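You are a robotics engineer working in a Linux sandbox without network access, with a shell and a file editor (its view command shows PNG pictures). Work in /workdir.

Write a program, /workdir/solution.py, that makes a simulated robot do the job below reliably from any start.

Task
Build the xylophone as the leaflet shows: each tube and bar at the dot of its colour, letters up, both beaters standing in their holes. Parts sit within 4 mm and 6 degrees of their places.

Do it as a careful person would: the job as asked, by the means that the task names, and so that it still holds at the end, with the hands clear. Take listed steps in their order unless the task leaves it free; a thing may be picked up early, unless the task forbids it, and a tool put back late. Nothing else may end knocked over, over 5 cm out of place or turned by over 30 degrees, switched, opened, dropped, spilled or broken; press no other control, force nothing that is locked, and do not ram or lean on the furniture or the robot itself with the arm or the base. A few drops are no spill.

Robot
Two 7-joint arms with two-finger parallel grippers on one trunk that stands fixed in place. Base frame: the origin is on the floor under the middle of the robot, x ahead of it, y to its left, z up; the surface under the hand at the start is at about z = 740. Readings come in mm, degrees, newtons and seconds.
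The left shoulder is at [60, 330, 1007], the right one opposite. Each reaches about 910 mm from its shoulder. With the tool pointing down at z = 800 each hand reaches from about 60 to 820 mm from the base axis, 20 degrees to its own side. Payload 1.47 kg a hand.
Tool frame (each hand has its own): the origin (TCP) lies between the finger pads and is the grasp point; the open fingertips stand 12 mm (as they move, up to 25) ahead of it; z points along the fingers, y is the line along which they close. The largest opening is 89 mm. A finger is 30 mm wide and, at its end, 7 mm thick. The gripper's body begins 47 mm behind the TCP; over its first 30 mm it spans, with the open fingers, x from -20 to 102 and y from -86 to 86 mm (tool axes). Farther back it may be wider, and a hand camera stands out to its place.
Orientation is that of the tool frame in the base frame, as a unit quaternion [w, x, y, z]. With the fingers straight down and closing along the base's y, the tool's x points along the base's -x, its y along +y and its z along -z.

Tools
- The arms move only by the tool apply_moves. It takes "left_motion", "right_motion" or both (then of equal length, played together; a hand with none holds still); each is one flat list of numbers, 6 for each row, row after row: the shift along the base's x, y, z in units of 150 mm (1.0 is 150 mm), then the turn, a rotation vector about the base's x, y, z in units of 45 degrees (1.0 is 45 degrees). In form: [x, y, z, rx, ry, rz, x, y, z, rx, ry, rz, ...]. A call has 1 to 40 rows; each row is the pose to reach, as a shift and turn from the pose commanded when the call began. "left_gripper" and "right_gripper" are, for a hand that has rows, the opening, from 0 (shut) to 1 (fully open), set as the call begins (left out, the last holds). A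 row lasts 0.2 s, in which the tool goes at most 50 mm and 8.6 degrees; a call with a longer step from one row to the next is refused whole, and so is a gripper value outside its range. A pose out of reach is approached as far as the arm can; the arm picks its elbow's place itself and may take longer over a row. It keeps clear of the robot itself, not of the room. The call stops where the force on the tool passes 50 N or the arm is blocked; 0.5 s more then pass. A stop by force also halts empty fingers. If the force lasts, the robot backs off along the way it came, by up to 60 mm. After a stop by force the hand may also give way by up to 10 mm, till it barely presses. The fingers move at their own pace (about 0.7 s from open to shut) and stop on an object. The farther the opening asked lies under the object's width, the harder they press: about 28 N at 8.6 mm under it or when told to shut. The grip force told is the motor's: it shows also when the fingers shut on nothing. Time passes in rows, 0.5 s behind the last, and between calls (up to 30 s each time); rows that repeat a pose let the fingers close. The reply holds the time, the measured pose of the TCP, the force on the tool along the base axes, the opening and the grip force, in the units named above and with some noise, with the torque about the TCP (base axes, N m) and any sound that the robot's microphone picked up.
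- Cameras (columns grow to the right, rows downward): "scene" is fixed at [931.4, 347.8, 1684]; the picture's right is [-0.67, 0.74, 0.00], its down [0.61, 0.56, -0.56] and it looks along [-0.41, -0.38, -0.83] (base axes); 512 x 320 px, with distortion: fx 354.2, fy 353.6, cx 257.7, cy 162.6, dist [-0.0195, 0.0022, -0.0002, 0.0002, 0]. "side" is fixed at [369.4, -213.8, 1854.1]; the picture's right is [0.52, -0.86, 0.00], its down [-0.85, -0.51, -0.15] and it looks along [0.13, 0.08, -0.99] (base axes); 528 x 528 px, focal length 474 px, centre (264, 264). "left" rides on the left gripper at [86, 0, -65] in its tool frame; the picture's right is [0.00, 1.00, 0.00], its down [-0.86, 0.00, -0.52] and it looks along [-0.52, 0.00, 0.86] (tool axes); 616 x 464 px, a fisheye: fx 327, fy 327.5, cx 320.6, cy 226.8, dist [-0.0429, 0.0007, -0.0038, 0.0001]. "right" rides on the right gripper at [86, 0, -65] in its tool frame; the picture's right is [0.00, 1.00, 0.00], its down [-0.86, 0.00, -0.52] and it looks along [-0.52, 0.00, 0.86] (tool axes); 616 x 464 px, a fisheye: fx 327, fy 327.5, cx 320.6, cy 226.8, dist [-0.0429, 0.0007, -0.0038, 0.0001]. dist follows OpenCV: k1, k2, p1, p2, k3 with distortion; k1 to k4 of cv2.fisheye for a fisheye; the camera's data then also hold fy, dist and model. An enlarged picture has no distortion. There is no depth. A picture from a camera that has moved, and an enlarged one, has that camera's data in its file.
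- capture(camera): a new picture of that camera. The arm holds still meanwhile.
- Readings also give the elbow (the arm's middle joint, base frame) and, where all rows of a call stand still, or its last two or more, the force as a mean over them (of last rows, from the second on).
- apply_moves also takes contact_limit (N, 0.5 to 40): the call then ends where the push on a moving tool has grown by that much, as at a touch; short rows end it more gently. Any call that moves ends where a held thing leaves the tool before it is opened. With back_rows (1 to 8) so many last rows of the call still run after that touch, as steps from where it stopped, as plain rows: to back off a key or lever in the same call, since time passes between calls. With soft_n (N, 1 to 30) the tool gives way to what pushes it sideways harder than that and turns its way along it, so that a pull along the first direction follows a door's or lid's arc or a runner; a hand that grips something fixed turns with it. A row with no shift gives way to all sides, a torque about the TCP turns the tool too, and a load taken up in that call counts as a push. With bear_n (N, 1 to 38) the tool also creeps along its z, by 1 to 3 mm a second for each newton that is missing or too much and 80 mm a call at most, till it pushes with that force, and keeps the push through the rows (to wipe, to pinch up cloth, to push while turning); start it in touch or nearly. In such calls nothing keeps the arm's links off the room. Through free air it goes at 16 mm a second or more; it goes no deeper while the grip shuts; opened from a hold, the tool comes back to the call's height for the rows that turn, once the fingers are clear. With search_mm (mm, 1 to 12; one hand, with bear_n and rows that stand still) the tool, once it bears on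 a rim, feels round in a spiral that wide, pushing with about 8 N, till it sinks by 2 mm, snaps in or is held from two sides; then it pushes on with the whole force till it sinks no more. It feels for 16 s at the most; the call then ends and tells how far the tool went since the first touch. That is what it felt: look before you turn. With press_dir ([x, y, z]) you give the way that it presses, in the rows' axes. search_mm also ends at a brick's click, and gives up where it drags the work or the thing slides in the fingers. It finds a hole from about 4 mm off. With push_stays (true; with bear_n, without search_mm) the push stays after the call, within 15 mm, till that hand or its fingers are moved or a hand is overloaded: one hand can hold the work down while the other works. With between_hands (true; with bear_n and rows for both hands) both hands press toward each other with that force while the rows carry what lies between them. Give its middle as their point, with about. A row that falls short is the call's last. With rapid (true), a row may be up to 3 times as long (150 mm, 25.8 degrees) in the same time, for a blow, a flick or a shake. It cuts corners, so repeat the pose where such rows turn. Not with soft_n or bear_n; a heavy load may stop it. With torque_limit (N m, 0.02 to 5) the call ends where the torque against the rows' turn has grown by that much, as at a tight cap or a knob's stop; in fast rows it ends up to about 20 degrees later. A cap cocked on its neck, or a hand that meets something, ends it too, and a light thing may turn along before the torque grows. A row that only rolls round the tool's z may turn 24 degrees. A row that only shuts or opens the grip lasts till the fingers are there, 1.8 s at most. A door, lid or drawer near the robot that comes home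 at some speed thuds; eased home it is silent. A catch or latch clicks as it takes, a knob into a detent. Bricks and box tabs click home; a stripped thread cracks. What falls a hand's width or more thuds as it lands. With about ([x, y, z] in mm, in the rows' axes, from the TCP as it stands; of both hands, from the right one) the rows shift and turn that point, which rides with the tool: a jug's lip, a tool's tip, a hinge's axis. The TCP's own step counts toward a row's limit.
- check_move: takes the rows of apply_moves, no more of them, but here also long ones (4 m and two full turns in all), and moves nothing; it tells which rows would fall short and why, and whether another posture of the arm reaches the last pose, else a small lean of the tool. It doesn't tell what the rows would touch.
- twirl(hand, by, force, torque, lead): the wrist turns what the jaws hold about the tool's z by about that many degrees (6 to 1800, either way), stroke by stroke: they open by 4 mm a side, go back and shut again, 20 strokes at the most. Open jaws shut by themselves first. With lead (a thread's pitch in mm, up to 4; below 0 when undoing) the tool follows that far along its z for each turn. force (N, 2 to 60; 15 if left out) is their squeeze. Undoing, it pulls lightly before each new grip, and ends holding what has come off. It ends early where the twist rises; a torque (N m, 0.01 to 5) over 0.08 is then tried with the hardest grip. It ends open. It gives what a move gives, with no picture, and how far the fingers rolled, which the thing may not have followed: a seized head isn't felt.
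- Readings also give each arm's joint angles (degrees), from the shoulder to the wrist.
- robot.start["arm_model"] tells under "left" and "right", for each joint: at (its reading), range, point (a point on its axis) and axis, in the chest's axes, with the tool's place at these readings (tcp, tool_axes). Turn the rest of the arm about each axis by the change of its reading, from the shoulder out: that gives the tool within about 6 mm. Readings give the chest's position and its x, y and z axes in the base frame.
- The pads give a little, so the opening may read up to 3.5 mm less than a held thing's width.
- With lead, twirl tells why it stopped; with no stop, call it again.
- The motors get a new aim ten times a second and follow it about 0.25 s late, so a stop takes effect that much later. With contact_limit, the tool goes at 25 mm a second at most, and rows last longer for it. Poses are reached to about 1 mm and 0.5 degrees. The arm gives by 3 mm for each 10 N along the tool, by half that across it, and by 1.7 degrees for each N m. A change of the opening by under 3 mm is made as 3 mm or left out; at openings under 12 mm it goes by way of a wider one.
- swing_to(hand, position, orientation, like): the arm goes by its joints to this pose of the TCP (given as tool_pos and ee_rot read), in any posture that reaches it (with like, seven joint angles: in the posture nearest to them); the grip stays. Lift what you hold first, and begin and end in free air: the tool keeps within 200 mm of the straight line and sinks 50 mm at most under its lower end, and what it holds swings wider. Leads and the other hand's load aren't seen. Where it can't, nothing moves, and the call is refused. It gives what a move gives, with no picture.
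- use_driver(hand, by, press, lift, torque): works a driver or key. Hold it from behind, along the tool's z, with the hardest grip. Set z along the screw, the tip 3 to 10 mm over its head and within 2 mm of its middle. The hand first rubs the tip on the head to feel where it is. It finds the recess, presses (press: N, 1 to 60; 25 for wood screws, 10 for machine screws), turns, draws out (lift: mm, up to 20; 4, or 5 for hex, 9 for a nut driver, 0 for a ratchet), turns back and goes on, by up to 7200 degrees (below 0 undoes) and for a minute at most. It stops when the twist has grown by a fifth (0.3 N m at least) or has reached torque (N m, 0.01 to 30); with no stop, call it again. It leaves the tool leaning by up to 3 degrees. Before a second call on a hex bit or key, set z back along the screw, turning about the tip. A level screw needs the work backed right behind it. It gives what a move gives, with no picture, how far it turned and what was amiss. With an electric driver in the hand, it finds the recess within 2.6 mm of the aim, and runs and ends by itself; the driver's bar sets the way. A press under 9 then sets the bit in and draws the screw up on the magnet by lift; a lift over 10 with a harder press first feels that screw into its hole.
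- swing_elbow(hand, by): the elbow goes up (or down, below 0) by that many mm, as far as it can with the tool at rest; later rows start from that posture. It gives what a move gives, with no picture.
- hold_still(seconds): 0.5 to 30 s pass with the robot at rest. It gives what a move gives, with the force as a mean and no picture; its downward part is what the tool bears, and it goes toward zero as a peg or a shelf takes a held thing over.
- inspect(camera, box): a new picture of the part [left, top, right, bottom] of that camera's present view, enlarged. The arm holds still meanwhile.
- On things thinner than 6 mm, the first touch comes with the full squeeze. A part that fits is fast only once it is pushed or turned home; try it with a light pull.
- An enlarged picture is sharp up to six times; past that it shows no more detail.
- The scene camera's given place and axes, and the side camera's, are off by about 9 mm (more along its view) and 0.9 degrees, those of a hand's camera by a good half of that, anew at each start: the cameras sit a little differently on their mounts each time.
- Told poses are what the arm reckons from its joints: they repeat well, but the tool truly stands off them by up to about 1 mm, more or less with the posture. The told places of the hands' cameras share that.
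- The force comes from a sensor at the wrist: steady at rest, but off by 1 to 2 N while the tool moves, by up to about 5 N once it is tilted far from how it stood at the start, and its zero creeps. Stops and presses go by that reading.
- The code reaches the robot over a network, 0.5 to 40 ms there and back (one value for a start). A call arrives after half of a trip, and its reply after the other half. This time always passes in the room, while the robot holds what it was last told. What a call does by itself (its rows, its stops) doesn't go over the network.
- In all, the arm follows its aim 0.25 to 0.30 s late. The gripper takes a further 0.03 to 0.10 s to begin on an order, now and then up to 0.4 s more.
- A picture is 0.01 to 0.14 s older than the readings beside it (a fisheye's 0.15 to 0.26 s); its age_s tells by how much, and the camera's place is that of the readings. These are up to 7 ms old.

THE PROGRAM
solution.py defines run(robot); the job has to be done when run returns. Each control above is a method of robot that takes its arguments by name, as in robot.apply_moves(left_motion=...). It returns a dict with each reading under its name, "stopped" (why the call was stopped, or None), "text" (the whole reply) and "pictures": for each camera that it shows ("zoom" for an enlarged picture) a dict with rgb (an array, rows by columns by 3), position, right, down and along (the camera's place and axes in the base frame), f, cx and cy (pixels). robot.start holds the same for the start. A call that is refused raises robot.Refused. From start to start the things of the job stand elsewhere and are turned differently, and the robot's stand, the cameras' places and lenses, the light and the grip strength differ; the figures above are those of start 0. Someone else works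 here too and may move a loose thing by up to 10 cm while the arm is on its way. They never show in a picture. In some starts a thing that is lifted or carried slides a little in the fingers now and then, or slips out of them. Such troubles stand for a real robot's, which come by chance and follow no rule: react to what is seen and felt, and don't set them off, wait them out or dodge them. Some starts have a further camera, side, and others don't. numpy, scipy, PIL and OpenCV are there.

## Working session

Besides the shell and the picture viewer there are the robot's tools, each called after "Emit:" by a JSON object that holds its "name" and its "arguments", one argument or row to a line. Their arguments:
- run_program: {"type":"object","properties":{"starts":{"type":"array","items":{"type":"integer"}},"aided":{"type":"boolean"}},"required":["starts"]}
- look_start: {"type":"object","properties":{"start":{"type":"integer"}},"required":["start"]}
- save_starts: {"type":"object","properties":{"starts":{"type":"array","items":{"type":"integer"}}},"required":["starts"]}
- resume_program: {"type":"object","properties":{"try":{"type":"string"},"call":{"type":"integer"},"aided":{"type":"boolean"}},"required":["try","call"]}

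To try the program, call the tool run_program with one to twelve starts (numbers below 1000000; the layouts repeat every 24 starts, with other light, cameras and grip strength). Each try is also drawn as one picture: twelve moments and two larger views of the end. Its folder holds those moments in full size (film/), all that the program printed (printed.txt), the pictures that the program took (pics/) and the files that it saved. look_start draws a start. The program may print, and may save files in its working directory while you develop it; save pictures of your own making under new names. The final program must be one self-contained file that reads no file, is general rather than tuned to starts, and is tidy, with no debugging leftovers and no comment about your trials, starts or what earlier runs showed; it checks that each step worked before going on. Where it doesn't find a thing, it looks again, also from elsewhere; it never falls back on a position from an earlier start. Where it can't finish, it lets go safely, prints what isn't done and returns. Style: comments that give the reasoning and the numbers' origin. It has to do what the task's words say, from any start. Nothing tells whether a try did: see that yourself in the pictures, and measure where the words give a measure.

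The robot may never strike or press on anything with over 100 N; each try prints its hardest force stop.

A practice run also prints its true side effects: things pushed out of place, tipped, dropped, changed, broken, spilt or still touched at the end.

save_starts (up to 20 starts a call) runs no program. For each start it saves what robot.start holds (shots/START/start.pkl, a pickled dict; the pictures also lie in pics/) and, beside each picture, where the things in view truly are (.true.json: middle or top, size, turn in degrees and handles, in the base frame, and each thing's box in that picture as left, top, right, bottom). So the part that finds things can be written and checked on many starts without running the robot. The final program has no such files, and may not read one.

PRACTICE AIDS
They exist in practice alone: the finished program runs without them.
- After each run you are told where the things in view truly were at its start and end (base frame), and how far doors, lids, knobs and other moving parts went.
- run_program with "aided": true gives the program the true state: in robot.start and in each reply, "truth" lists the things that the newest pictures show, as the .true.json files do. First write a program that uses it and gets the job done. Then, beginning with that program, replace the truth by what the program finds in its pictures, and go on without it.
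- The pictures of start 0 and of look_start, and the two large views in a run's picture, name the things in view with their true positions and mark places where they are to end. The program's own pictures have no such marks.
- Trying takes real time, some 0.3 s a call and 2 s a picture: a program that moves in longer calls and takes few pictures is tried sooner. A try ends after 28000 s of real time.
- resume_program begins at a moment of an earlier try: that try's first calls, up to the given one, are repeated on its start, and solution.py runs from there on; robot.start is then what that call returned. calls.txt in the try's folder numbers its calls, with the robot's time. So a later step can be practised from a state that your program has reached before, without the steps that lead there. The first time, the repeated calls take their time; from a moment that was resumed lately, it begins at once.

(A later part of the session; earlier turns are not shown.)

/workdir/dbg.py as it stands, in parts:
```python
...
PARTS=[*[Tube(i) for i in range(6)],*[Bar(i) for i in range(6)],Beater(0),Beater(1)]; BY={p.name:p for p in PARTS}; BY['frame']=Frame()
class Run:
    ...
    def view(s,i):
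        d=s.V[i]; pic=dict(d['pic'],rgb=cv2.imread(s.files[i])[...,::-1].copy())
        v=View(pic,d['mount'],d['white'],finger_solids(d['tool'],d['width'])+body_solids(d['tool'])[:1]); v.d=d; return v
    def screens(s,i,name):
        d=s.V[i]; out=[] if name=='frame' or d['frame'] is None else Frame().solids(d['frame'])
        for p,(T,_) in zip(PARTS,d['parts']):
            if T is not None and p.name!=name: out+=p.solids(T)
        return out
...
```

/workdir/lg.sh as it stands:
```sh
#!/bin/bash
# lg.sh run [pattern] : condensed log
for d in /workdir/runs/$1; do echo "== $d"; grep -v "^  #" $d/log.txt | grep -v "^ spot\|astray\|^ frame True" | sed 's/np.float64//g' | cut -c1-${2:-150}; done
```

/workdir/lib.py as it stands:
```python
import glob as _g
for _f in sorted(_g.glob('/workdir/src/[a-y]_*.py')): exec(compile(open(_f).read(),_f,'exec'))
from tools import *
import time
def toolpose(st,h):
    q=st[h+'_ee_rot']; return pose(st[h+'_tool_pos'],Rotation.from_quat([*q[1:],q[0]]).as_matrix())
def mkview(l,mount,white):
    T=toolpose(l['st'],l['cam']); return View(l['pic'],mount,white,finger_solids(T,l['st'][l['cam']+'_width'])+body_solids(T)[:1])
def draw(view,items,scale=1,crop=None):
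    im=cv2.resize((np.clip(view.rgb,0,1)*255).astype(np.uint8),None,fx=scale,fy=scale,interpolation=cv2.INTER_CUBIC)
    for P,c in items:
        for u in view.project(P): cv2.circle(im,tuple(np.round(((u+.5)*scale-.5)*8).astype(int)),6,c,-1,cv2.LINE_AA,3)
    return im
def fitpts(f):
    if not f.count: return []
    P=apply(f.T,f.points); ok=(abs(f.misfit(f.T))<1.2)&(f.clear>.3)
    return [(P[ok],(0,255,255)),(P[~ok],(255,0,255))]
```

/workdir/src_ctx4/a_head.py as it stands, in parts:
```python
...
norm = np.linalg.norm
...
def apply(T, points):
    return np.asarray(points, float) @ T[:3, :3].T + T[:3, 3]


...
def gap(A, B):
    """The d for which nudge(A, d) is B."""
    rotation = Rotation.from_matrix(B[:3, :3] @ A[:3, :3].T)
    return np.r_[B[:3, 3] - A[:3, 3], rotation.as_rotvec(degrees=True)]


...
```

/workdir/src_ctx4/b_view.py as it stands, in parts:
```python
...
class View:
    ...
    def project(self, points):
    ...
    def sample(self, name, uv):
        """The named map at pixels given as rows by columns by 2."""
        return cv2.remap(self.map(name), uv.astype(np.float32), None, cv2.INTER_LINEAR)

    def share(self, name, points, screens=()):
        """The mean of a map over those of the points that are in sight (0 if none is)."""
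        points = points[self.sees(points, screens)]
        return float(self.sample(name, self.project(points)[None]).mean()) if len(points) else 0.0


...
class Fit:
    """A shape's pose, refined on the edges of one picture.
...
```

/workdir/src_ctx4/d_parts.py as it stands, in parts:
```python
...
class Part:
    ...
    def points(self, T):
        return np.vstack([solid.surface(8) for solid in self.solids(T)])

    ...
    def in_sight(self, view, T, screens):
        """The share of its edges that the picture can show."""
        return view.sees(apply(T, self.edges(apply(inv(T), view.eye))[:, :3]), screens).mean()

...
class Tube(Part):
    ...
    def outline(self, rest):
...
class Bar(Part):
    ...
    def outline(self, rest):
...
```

View /workdir/v/a.png

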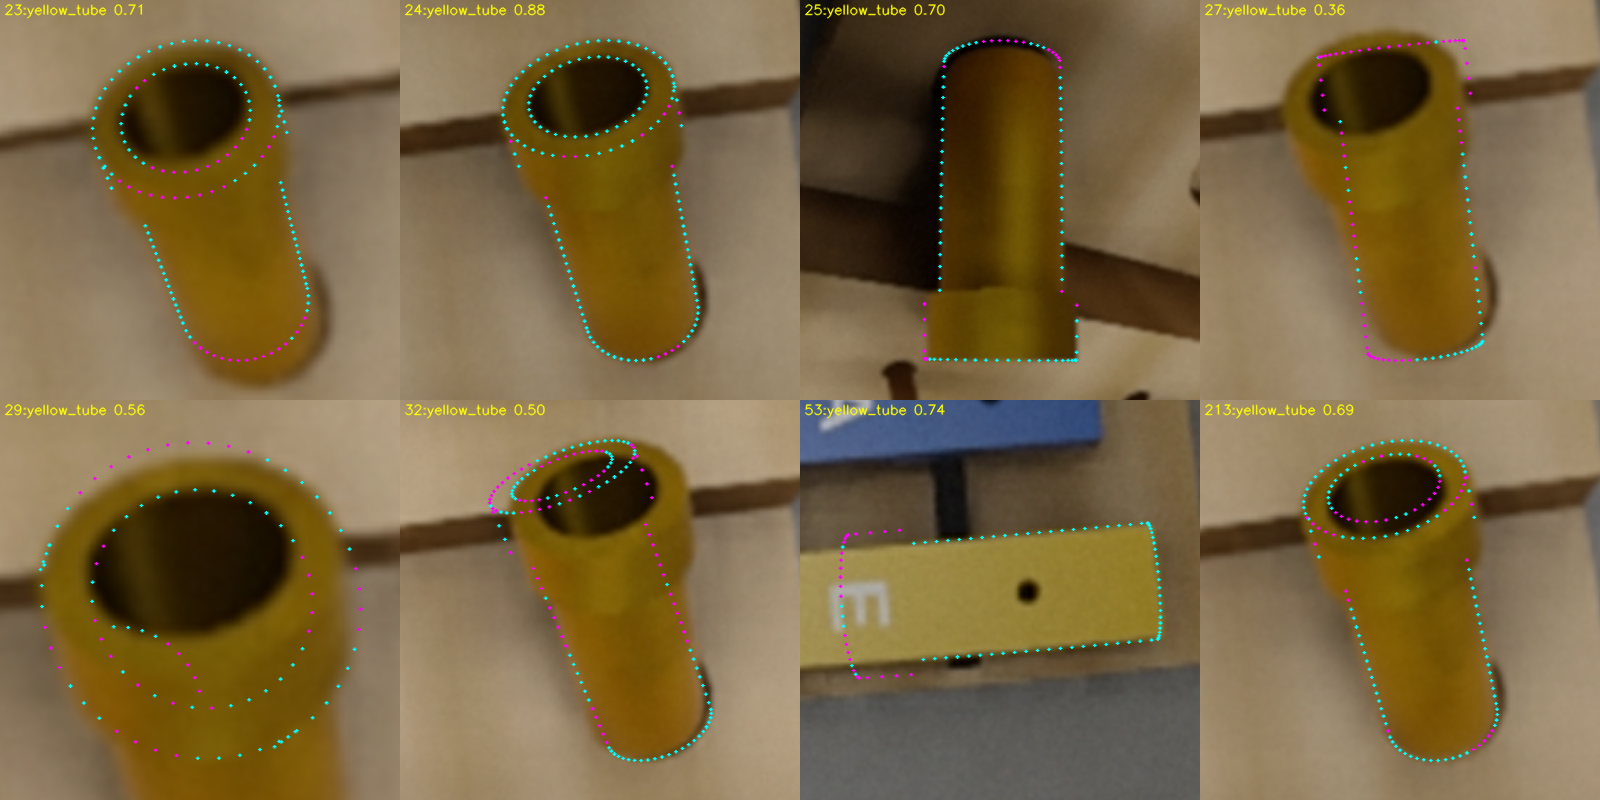

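```bash
cd /workdir && p() { ./lg.sh $1 110 | awk -v a="INSTALL $2" -v b="INSTALL $3" '$0~a{f=1} $0~b{if(f)exit} f' | awk '{printf "%s |", $0; if(NR%3==0)print ""} END{print ""}'; }; p 016_start45 "purple tube" "red bar"; echo; p 016_start47 "yellow tube" "green tube"; echo; p 016_start30 "orange tube" "yellow tube"; echo;  p 016_start25 "orange bar" "yellow bar"; echo; p 016_start34 "orange bar" "yellow bar"
```

```text
INSTALL purple tube call 485 cpu 919 | close v128 0.75 [717 189 781]  | PICK 4.8 l az-90 tilt-0 lean-1 open 49 direct |
SETBACK #491 the fingers met something on the way down | close v129 0.81 [717 189 782]  | PICK 12.1 l az-90 tilt-0 lean-0 open 49 direct |
SETBACK #497 the fingers met something on the way down | close v130 0.81 [718 189 783]  | close v131 0.97 [717 189 783]  |
 close v132 0.79 [717 189 783]  | PICK 19.0 l az-90 tilt-1 lean-0 open 49 direct | grip v133 0.79/104 best0.80 [-1.7 0.2 1.6 -0.2 -0.7 0]  |
 grip v134 0.76/102 best0.78 [1.8 0.2 -1.6 -0.1 1.3 0]  | grip v135 0.82/104 [-1.9 -0.1 1.4 0 -1.3 0]  | grip v136 0.72/104 best0.78 [1.2 -0.2 -1.2 -0.1 1.1 0]  |
 grip v137 0.72/104 best0.73 [0.2 -0.1 0.2 -0.2 0.1 0]  | peck in az31 tilt-0 lean-0 | let go [593 70 852] tilt 0 |
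 CHECK v138 purple tube 0.97 [0 0.4 0.5 0.3 -0.1 0]  |

INSTALL yellow tube call 96 cpu 20 | close v24 0.91 [536 90 810]  | PICK 2.0 l az-90 tilt33 lean0 open 49 direct |
SETBACK #105 the left arm was stopped: stopped in row 7 (left hand): the held thing left the tool | SPOT v25 yellow tube 0.87 [491 132 741]  | close v26 0.86 [493 132 754]  |
 close v27 0.97 [494 132 757]  | PICK 13.1 r az138 tilt-39 lean-1 open 49 direct |SETBACK #122 the fingers met something on the way down |
 close v28 0.91 [492 130 756]  | close v29 0.96 [494 131 756]  | close v30 0.9 [491 130 756]  |
 close v31 0.94 [494 132 756]  | close v32 0.91 [491 130 755]  | close v33 0.96 [494 132 756]  |
 close v34 0.9 [491 130 756]  | close v35 0.94 [494 131 755]  |SETBACK #172 it couldn't be seen clearly |
 close v36 0.91 [491 130 755]  | close v37 0.96 [493 132 755]  | PICK 15.4 r az138 tilt-25 lean-1 open 49 direct |
 grip v38 1.00/87 [-1.8 -1.5 -2 0 0.2 0]  | grip v39 1.00/87 [-0.3 0.2 0 0 0.2 0]  | peck in az-30 tilt61 lean0 |
 let go [719 -27 878] tilt 0 | CHECK v40 yellow tube 1.0 [-0.3 -0.1 1.3 -0.1 0.4 0]  |

INSTALL orange tube call 71 cpu 19 | close v18 0.98 [491 151 817]  | PICK 2.2 l az-90 tilt33 lean0 open 49 direct |
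SETBACK #80 the left arm was stopped: stopped in row 4 (left hand): the held thing left the tool | SPOT v19 orange tube 0.97 [592 172 754]  | close v20 0.89 [590 172 755]  |
 close v21 0.87 [592 171 757]  | PICK 23.0 l az117 tilt-1 lean2 open 89 STAGE |SETBACK #95 the fingers met something on the way down |
 close v22 0.9 [589 172 755]  | PICK 21.8 l az-63 tilt44 lean-1 open 89 STAGE | grip v23 0.87/55 [0.9 0 0 -0.2 0 0.1]  |
 let go [480 5 757] tilt 87 | close v24 0.6 [473 3 749]  | close v25 0.9 [473 10 756]  |
 close v26 0.86 [473 8 757]  | PICK 11.6 l az61 tilt-25 lean15 open 49 direct | grip v27 0.95/114 [-0.1 1.2 -0.5 0.5 -0.9 0.9]  |
 grip v28 0.93/118 [0.9 0.1 -0.9 -0.1 -1.7 -0.2]  | grip v29 0.91/116 [0.4 -0.2 -0.2 0.1 -1.2 0.2]  | peck MISS az37 tilt65 lean1 |
 grip v30 0.96/109 [-1.1 0 0.9 -0.1 3 -0.3]  | grip v31 0.90/115 [0.9 -0.1 -0.8 0.4 -2.1 0.8]  | peck MISS az22 tilt64 lean2 |
 grip v32 0.94/111 [-0.5 0.2 0.7 -0.5 2 -0.9]  | grip v33 0.88/114 [0.6 -0.1 -0.8 0.2 -2.1 0.3]  | peck MISS az22 tilt64 lean1 |
 grip v34 0.92/110 [-0.5 -0.1 0.9 -0.2 2.1 -0.4]  | grip v35 0.94/118 [0.3 0.2 -0.7 -0.1 -1.2 -0.2]  | grip v36 0.88/116 [0.1 0 -0.2 0 -2 -0.1]  |
 grip v37 0.84/110 [-0.7 -0.1 0.8 0 2.7 0.1]  | peck MISS az22 tilt62 lean1 | grip v38 0.93/110 [-0.1 -0.2 0.2 -0.1 0.1 -0.1]  |
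 grip v39 0.90/114 [0.7 0.1 -0.6 0.2 -1.6 0.4]  | peck MISS az22 tilt64 lean1 | grip v40 0.88/116 [-0.1 0.2 0.8 -0.5 1.2 -1]  |
 grip v41 0.86/115 [0.6 -0.4 -1 0.2 -2.1 0.4]  | peck MISS az22 tilt65 lean0 | grip v42 0.94/118 [-0.6 0.5 0.6 -0.2 2.1 -0.5]  |
 grip v43 0.91/115 [0.4 -0.6 -0.6 0.2 -1.1 0.4]  | peck in az22 tilt64 lean-0 | let go [638 61 878] tilt 0 |
 CHECK v44 orange tube 0.89 [-0.4 -0.4 -0.4 0 -0.5 0]  |

INSTALL orange bar call 224 cpu 51 | close v50 0.96 [799 -353 762]  | PICK 5.6 r az-73 tilt27 lean-3 open 50 direct |
SETBACK #231 the fingers shut to 0 mm, not 34 | close v51 1.0 [843 -374 754]  | close v52 0.56 False  |
 SPOT v53 orange bar 0.73 [824 -468 766]  | close v54 1.0 [844 -374 753]  | close v55 0.13 False  |
 SPOT v56 orange bar 0.72 [818 -459 797]  | close v57 1.0 [845 -374 754]  | close v58 0.93 [842 -371 752]  |
 DRAG 13.0 r az-22 tilt31 lean0 [-89 -13 0] | close v59 0.84 [792 -389 759]  | close v60 1.0 [792 -384 754]  |
 PICK 7.4 r az-92 tilt17 lean-5 open 49 direct | grip v61 0.44/105 best0.74 [-1.9 -2.7 0.7 -0.2 -0.7 1.4]  | grip v62 0.88/103 [0.4 -0.3 -0.7 -1.3 0.5 -0.2]  |
 peck MISS az107 tilt17 lean-7 | grip v63 0.90/104 [0.3 0.2 -0.2 -0.6 0.1 -0.1]  | grip v64 0.84/103 [-0.2 0 -0.3 0.6 -0.1 0.1]  |
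 peck in az107 tilt16 lean-7 | let go [518 -19 873] tilt 0 | CHECK v65 orange bar 0.88 [-2.6 -1.3 1.4 0.8 0.9 -0.2]  |


INSTALL orange bar call 265 cpu 39 | close v60 0.71 [787 -362 765]  | PICK 5.5 r az-95 tilt16 lean-10 open 50 direct |
SETBACK #272 the fingers shut to 0 mm, not 34 | close v61 0.99 [805 -364 754]  | close v62 1.0 [805 -364 755]  |
 PICK 8.4 r az-92 tilt16 lean-10 open 50 direct | grip v63 0.85/95 [-0.3 0.6 0.8 1 -1 1.3]  | grip v64 0.87/96 [-0.2 0 -0.2 1.7 0 0.4]  |
 peck in az-2 tilt17 lean-8 | let go [656 58 873] tilt 0 | CHECK v65 orange bar 0.84 [0.2 0.2 -0.6 0.2 -0.6 -0.3]  |
```

```bash
cd /workdir && export OMP_NUM_THREADS=1 && grep -A3 "PICK" runs/016_start45/log.txt | grep -A3 "az-90 tilt-" | cut -c1-150; echo; grep -A6 "PICK 5.6 r" runs/016_start25/log.txt | cut -c1-150;  grep -A6 "PICK 5.5 r az-95" runs/016_start34/log.txt | cut -c1-150; python3 dbg.py 016_start45 128: 016_start25 50: 51: 016_start34 60: 61: 016_start47 27:
```

```text
 PICK 4.8 l az-90 tilt-0 lean-1 open 49 direct
  #490 l apply n2 {'left_gripper': 0.55} [721.1, 189.0, 846.1] F [0.3, -0.8, 21.3] w 48.9 q [12, 47, 0, 67, -2, 64, -76] t 1557.0 
  #491 l apply n12 {'contact_limit': 6} [722.9, 191.7, 845.5] F [0.5, 0.3, 1.8] w 48.9 q [12, 48, 0, 66, -3, 64, -75] t 1558.2 stopped in row 3 (left 
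SETBACK #491 the fingers met something on the way down
--
 PICK 12.1 l az-90 tilt-0 lean-0 open 49 direct
  #496 l apply n2 {'left_gripper': 0.55} [720.9, 188.6, 846.4] F [-0.4, -0.1, 21.3] w 48.9 q [11, 47, 1, 66, -3, 64, -75] t 1565.7 
  #497 l apply n12 {'contact_limit': 6} [722.9, 190.5, 846.0] F [0.0, 0.0, 1.6] w 48.9 q [12, 48, 1, 66, -4, 64, -75] t 1566.9 stopped in row 3 (left 
SETBACK #497 the fingers met something on the way down
--
 PICK 19.0 l az-90 tilt-1 lean-0 open 49 direct
  #506 l apply n2 {'left_gripper': 0.55} [717.5, 188.6, 829.4] F [-0.2, -1.6, 2.2] w 48.9 q [10, 48, 3, 67, -3, 63, -75] t 1583.2 
  #507 l apply n8 {'contact_limit': 6} [717.1, 189.3, 795.6] F [0.0, -1.7, 1.2] w 48.9 q [10, 51, 3, 69, -3, 59, -75] t 1585.4 
  #508 l apply n3 {'left_gripper': 0.0} [717.0, 189.1, 795.8] F [-0.3, -0.9, 1.5] w 32.8 q [10, 51, 3, 69, -3, 58, -75] t 1587.0 

 PICK 5.6 r az-73 tilt27 lean-3 open 50 direct
  #229 r apply n2 {'right_gripper': 0.56} [793.8, -347.9, 808.8] F [-0.2, 0.5, 0.0] w 51.1 q [20, 63, -28, 56, -1, 55, 83] t 357.0 
  #230 r apply n8 {'contact_limit': 6} [795.4, -346.7, 781.2] F [-1.2, 1.6, 4.8] w 51.6 q [19, 66, -28, 54, -1, 54, 84] t 359.1 
  #231 r apply n3 {'right_gripper': 0.0} [795.2, -347.2, 776.6] F [-0.2, 0.3, -0.2] w 0.0 q [19, 66, -28, 55, -1, 54, 84] t 360.6 
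SETBACK #231 the fingers shut to 0 mm, not 34
  #232 r apply n3 {'right_gripper': 0.4} [795.4, -347.2, 776.8] F [0.9, 0.7, 0.2] w 35.6 q [19, 66, -28, 55, -1, 54, 84] t 362.2 
  #233 r apply n3  [791.7, -348.2, 836.7] F [-0.4, 0.8, -0.2] w 36.0 q [20, 60, -28, 56, -1, 58, 82] t 363.3 
 PICK 5.5 r az-95 tilt16 lean-10 open 50 direct
  #270 r apply n2 {'right_gripper': 0.56} [778.6, -357.0, 813.2] F [-0.4, 0.0, 0.0] w 49.1 q [11, 56, -16, 61, -5, 55, 102] t 391.7 
  #271 r apply n8 {'contact_limit': 6} [784.0, -357.7, 782.1] F [0.1, 0.0, 1.0] w 49.1 q [11, 60, -15, 59, -4, 53, 102] t 393.8 
  #272 r apply n3 {'right_gripper': 0.0} [783.6, -358.7, 781.5] F [-0.3, 0.0, 0.1] w 0.0 q [10, 61, -15, 59, -4, 54, 102] t 395.4 
SETBACK #272 the fingers shut to 0 mm, not 34
  #273 r apply n3 {'right_gripper': 0.4} [783.8, -358.3, 782.5] F [0.5, 0.0, 2.1] w 35.6 q [10, 61, -15, 59, -4, 54, 102] t 396.9 
  #274 r apply n3  [774.0, -356.6, 841.4] F [-0.2, 0.0, 0.4] w 36.0 q [12, 53, -16, 62, -4, 57, 101] t 398.0 
```

View /workdir/v/a.png

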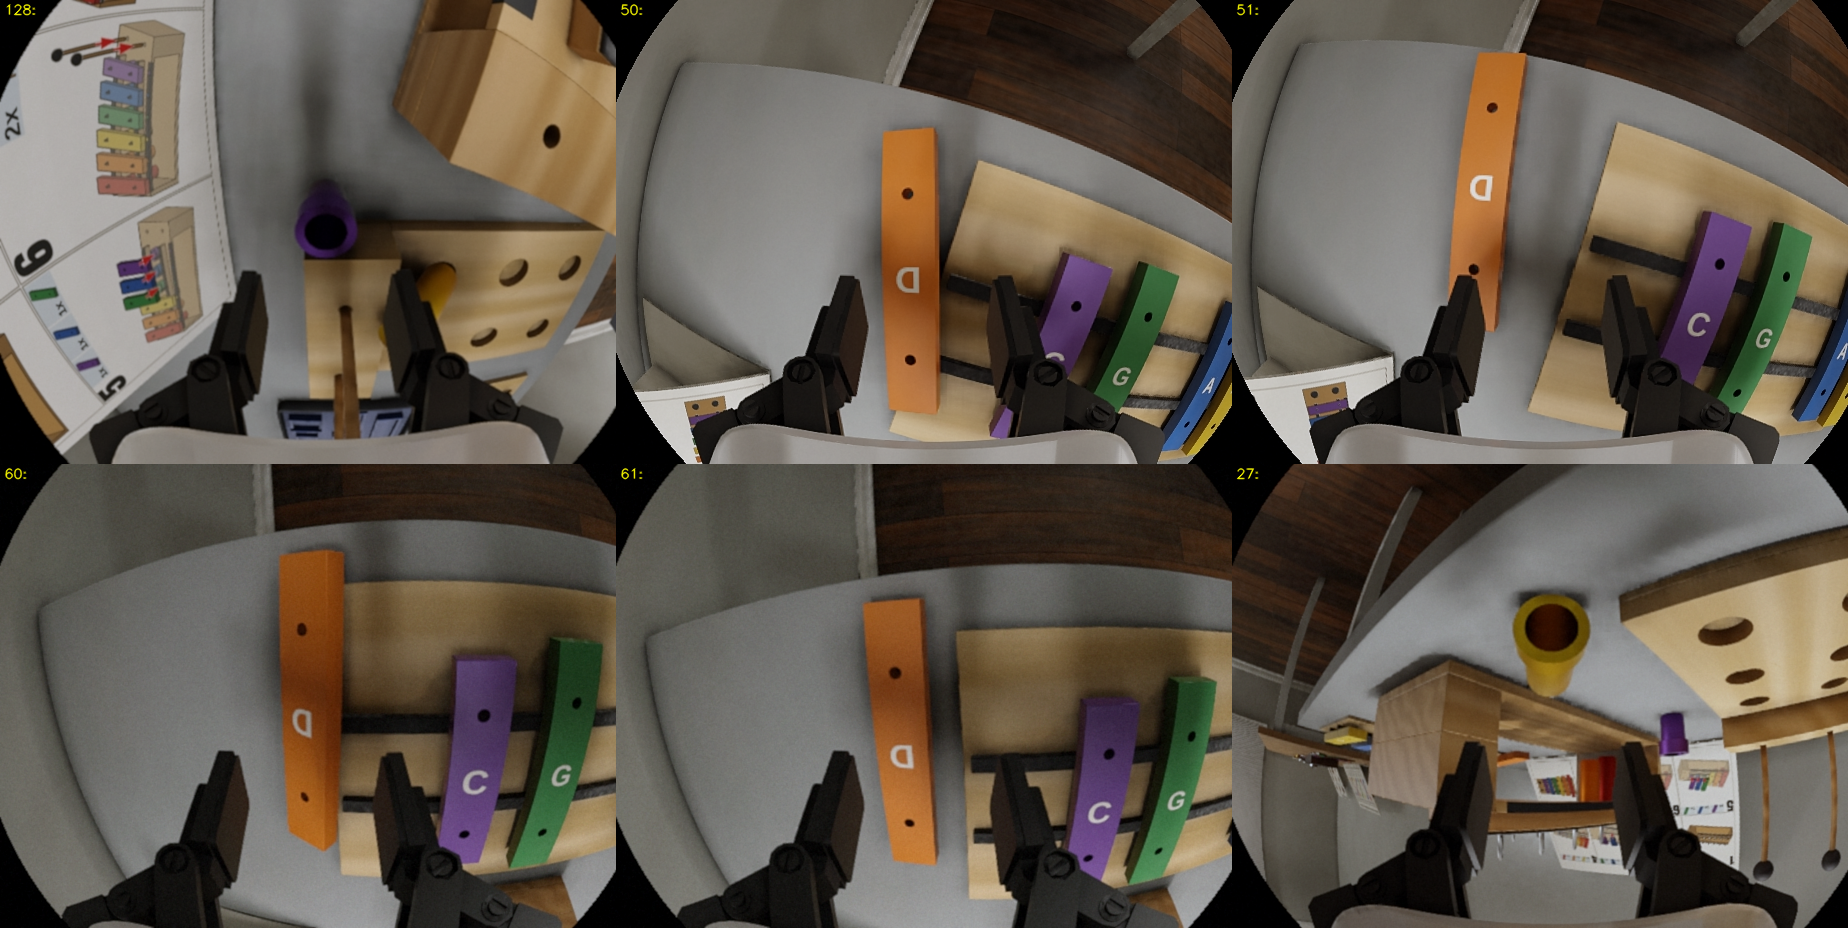

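```bash
cd /workdir && export OMP_NUM_THREADS=1 && cat > t11.py <<'E'
from dbg import *
np.set_printoptions(precision=2,suppress=True,linewidth=150)
for name,ids in (('016_start25',(7,42,43,47,51)),('016_start34',(7,30,57,58,61))):
    r=Run(name)
    last=None
    for i,v in enumerate(r.V[:ids[-1]+1]):
        T=v['parts'][7][0]
        if T is not None and (last is None or norm(gap(last,T))>.01): print(name,i,T[:3,3],'n',T[:3,2],'y',T[:3,1],'lowest',BY['orange bar'].points(T)[:,2].min().round(1)); last=T
E
python3 t11.py; python3 dbg.py 016_start25 50:orange_bar 016_start34 60:orange_bar 016_start30 30:orange_tube 31:orange_tube 32:orange_tube 33:orange_tube 016_start45 134:purple_tube 135:purple_tube
```

```text
016_start25 6 [ 787.87 -356.03  763.82] n [0.22 0.02 0.98] y [-0.31  0.95  0.05] lowest 742.2
016_start25 51 [ 798.74 -352.56  761.62] n [ 0.15 -0.02  0.99] y [-0.29  0.96  0.06] lowest 739.9
016_start34 6 [ 782.61 -362.16  761.39] n [-0.26  0.09  0.96] y [-0.13 -0.99  0.05] lowest 738.8
016_start34 7 [ 787.4  -363.83  766.6 ] n [-0.12 -0.03  0.99] y [-0.08 -1.   -0.04] lowest 747.5
016_start34 61 [ 787.25 -361.89  765.23] n [0.03 0.   1.  ] y [-0.09 -1.    0.  ] lowest 750.6
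```

View /workdir/v/a.png

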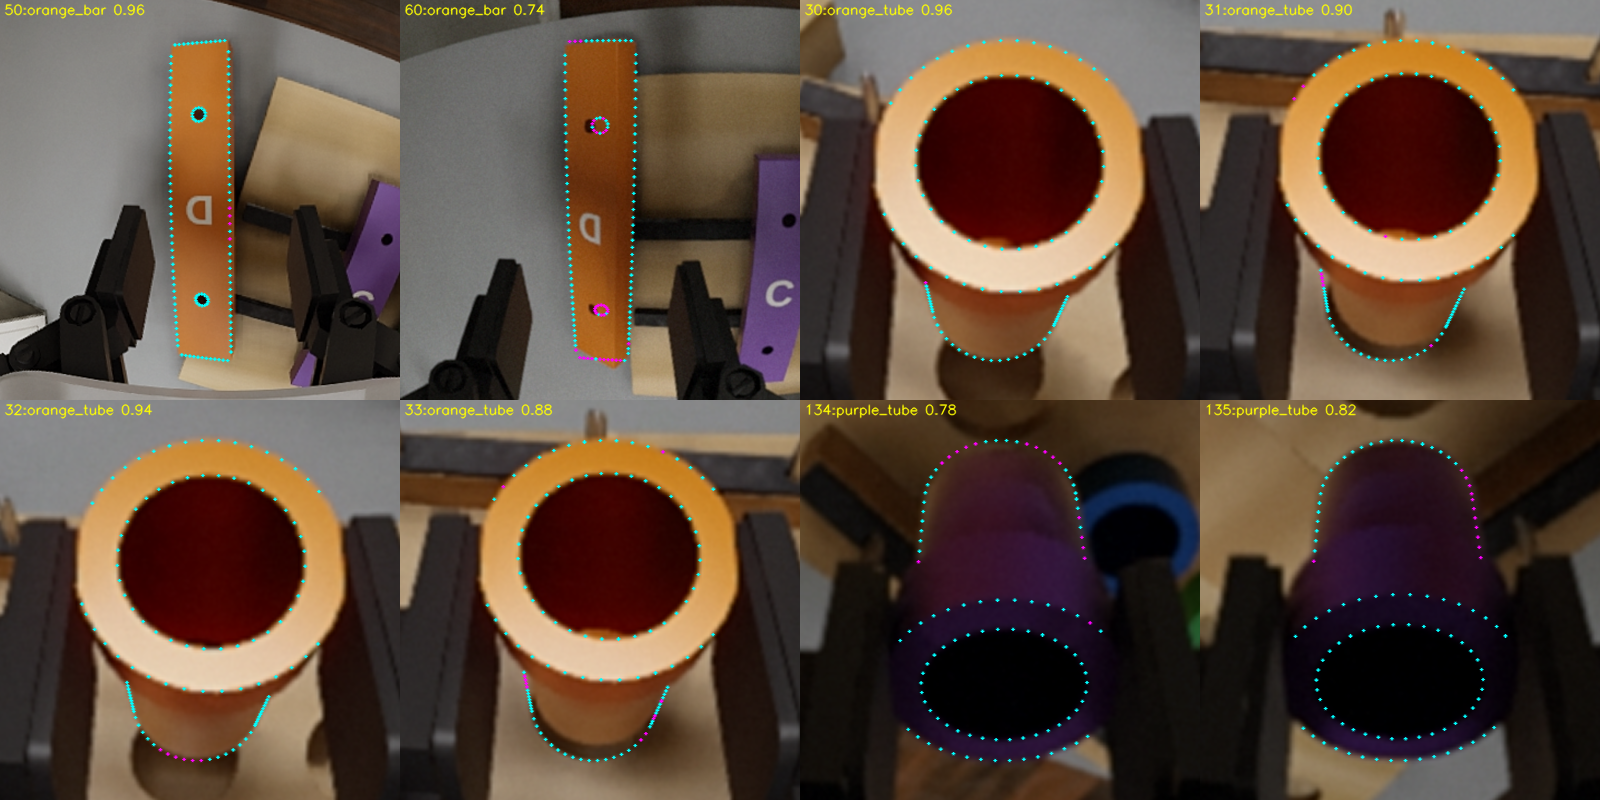

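```bash
cd /workdir && export OMP_NUM_THREADS=1 && cat > moved.py <<'E'
from dbg import *
for d in sorted(glob.glob('runs/'+sys.argv[1])):
    r=Run(os.path.basename(d)); out=[]
    end=[i for i,v in enumerate(r.V) if v['block'] or v['grip']]; e=end[0] if end else 14
    for k,p in enumerate(PARTS):
        T0=r.V[e]['parts'][k][0]
        if T0 is None: out.append(f'{p.name} unseen'); continue
        for i,v in enumerate(r.V[e:],e):
            T=v['parts'][k][0]
            if T is None: break
            if norm((T-T0)[:3,3])>9: out.append(f'{p.name} v{i} {np.round((T-T0)[:3,3])}'); break
    print(d,out)
E
python3 moved.py '01[46]_*'
```

```text
Traceback (most recent call last):
  File "/workdir/moved.py", line 4, in <module>
    end=[i for i,v in enumerate(r.V) if v['block'] or v['grip']]; e=end[0] if end else 14
                                        ~^^^^^^^^^
KeyError: 'block'
```

```bash
cd /workdir && export OMP_NUM_THREADS=1 && sed -i "s/v\['block'\]/v.get('block')/" moved.py && python3 moved.py '01[46]_*'
```

```text
runs/014_start2 ['red tube unseen']
runs/014_start5 ['red tube unseen']
runs/014_start6 ['red tube unseen']
runs/014_start7 ['red tube unseen']
runs/016_start24 []
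runs/016_start25 ['orange bar v51 [11.  3. -2.]', 'blue bar v71 [-10.   3.  -1.]']
runs/016_start30 []
runs/016_start34 ['orange bar v62 [ 18.  -0. -13.]', 'green bar v62 [-14.   3.  -3.]', 'blue bar v71 [-12.   0.  -0.]', 'purple bar v71 [-11.   1.  -1.]']
runs/016_start35 []
runs/016_start39 []
runs/016_start45 []
runs/016_start47 []
```

```bash
cd /workdir && export OMP_NUM_THREADS=1 && cat > t11.py <<'E'
from dbg import *
r=Run('016_start45'); p=BY['yellow tube']; T=r.V[25]['parts'][2][0]
for i in (22,23,24,25,26,27,28,29,31,32,37,38,212,213):
    v=r.view(i); sc=r.screens(i,p.name); T1=r.V[23]['parts'][2][0] if i==22 and 0 else T
    if i==22: T1=r.V[22]['parts'][2][0]
    f=Fit(v,p,T1,[8]*6,5,sc); up=apply(f.T,p.outline(f.T)[0]); h=v.sample('hsv',v.project(up)[None])[0]
    print(i,round(f.support,2),round(p.in_sight(v,f.T,sc),2),{c:round(v.share(c,up,sc),2) for c in ('yellow','orange','wood')},np.median(h,0).round(2),f.T[:3,3].round())
E
python3 t11.py
```

```text
22 1.0 1.0 {'yellow': 1.0, 'orange': 0.0, 'wood': 1.0} [52.17  0.87  0.72] [635. 245. 814.]
23 0.86 1.0 {'yellow': 0.6, 'orange': 0.03, 'wood': 1.0} [41.57  0.92  0.47] [672. 254. 798.]
24 0.88 1.0 {'yellow': 0.62, 'orange': 0.02, 'wood': 1.0} [41.21  0.95  0.44] [671. 253. 802.]
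25 0.7 1.0 {'yellow': 0.37, 'orange': 0.24, 'wood': 0.79} [38.15  0.97  0.35] [671. 252. 807.]
26 0.84 1.0 {'yellow': 0.44, 'orange': 0.05, 'wood': 1.0} [39.71  0.91  0.46] [672. 253. 799.]
27 0.88 1.0 {'yellow': 0.57, 'orange': 0.04, 'wood': 1.0} [40.74  0.94  0.47] [672. 253. 803.]
28 0.79 1.0 {'yellow': 0.28, 'orange': 0.32, 'wood': 0.86} [37.72  0.91  0.41] [670. 254. 801.]
29 0.86 1.0 {'yellow': 0.49, 'orange': 0.08, 'wood': 1.0} [40.43  0.94  0.47] [671. 253. 803.]
31 0.67 1.0 {'yellow': 0.44, 'orange': 0.08, 'wood': 1.0} [39.19  0.96  0.39] [672. 253. 805.]
32 0.88 1.0 {'yellow': 0.56, 'orange': 0.04, 'wood': 1.0} [40.7   0.95  0.49] [671. 252. 804.]
37 0.94 0.41 {'yellow': 0.82, 'orange': 0.0, 'wood': 1.0} [43.65  0.91  0.51] [670. 255. 804.]
38 0.86 1.0 {'yellow': 0.62, 'orange': 0.01, 'wood': 1.0} [41.19  0.96  0.5 ] [672. 253. 802.]
212 0.87 1.0 {'yellow': 0.79, 'orange': 0.0, 'wood': 0.99} [43.6   0.91  0.54] [672. 258. 804.]
213 0.92 1.0 {'yellow': 0.66, 'orange': 0.01, 'wood': 1.0} [41.64  0.94  0.48] [673. 254. 802.]
```

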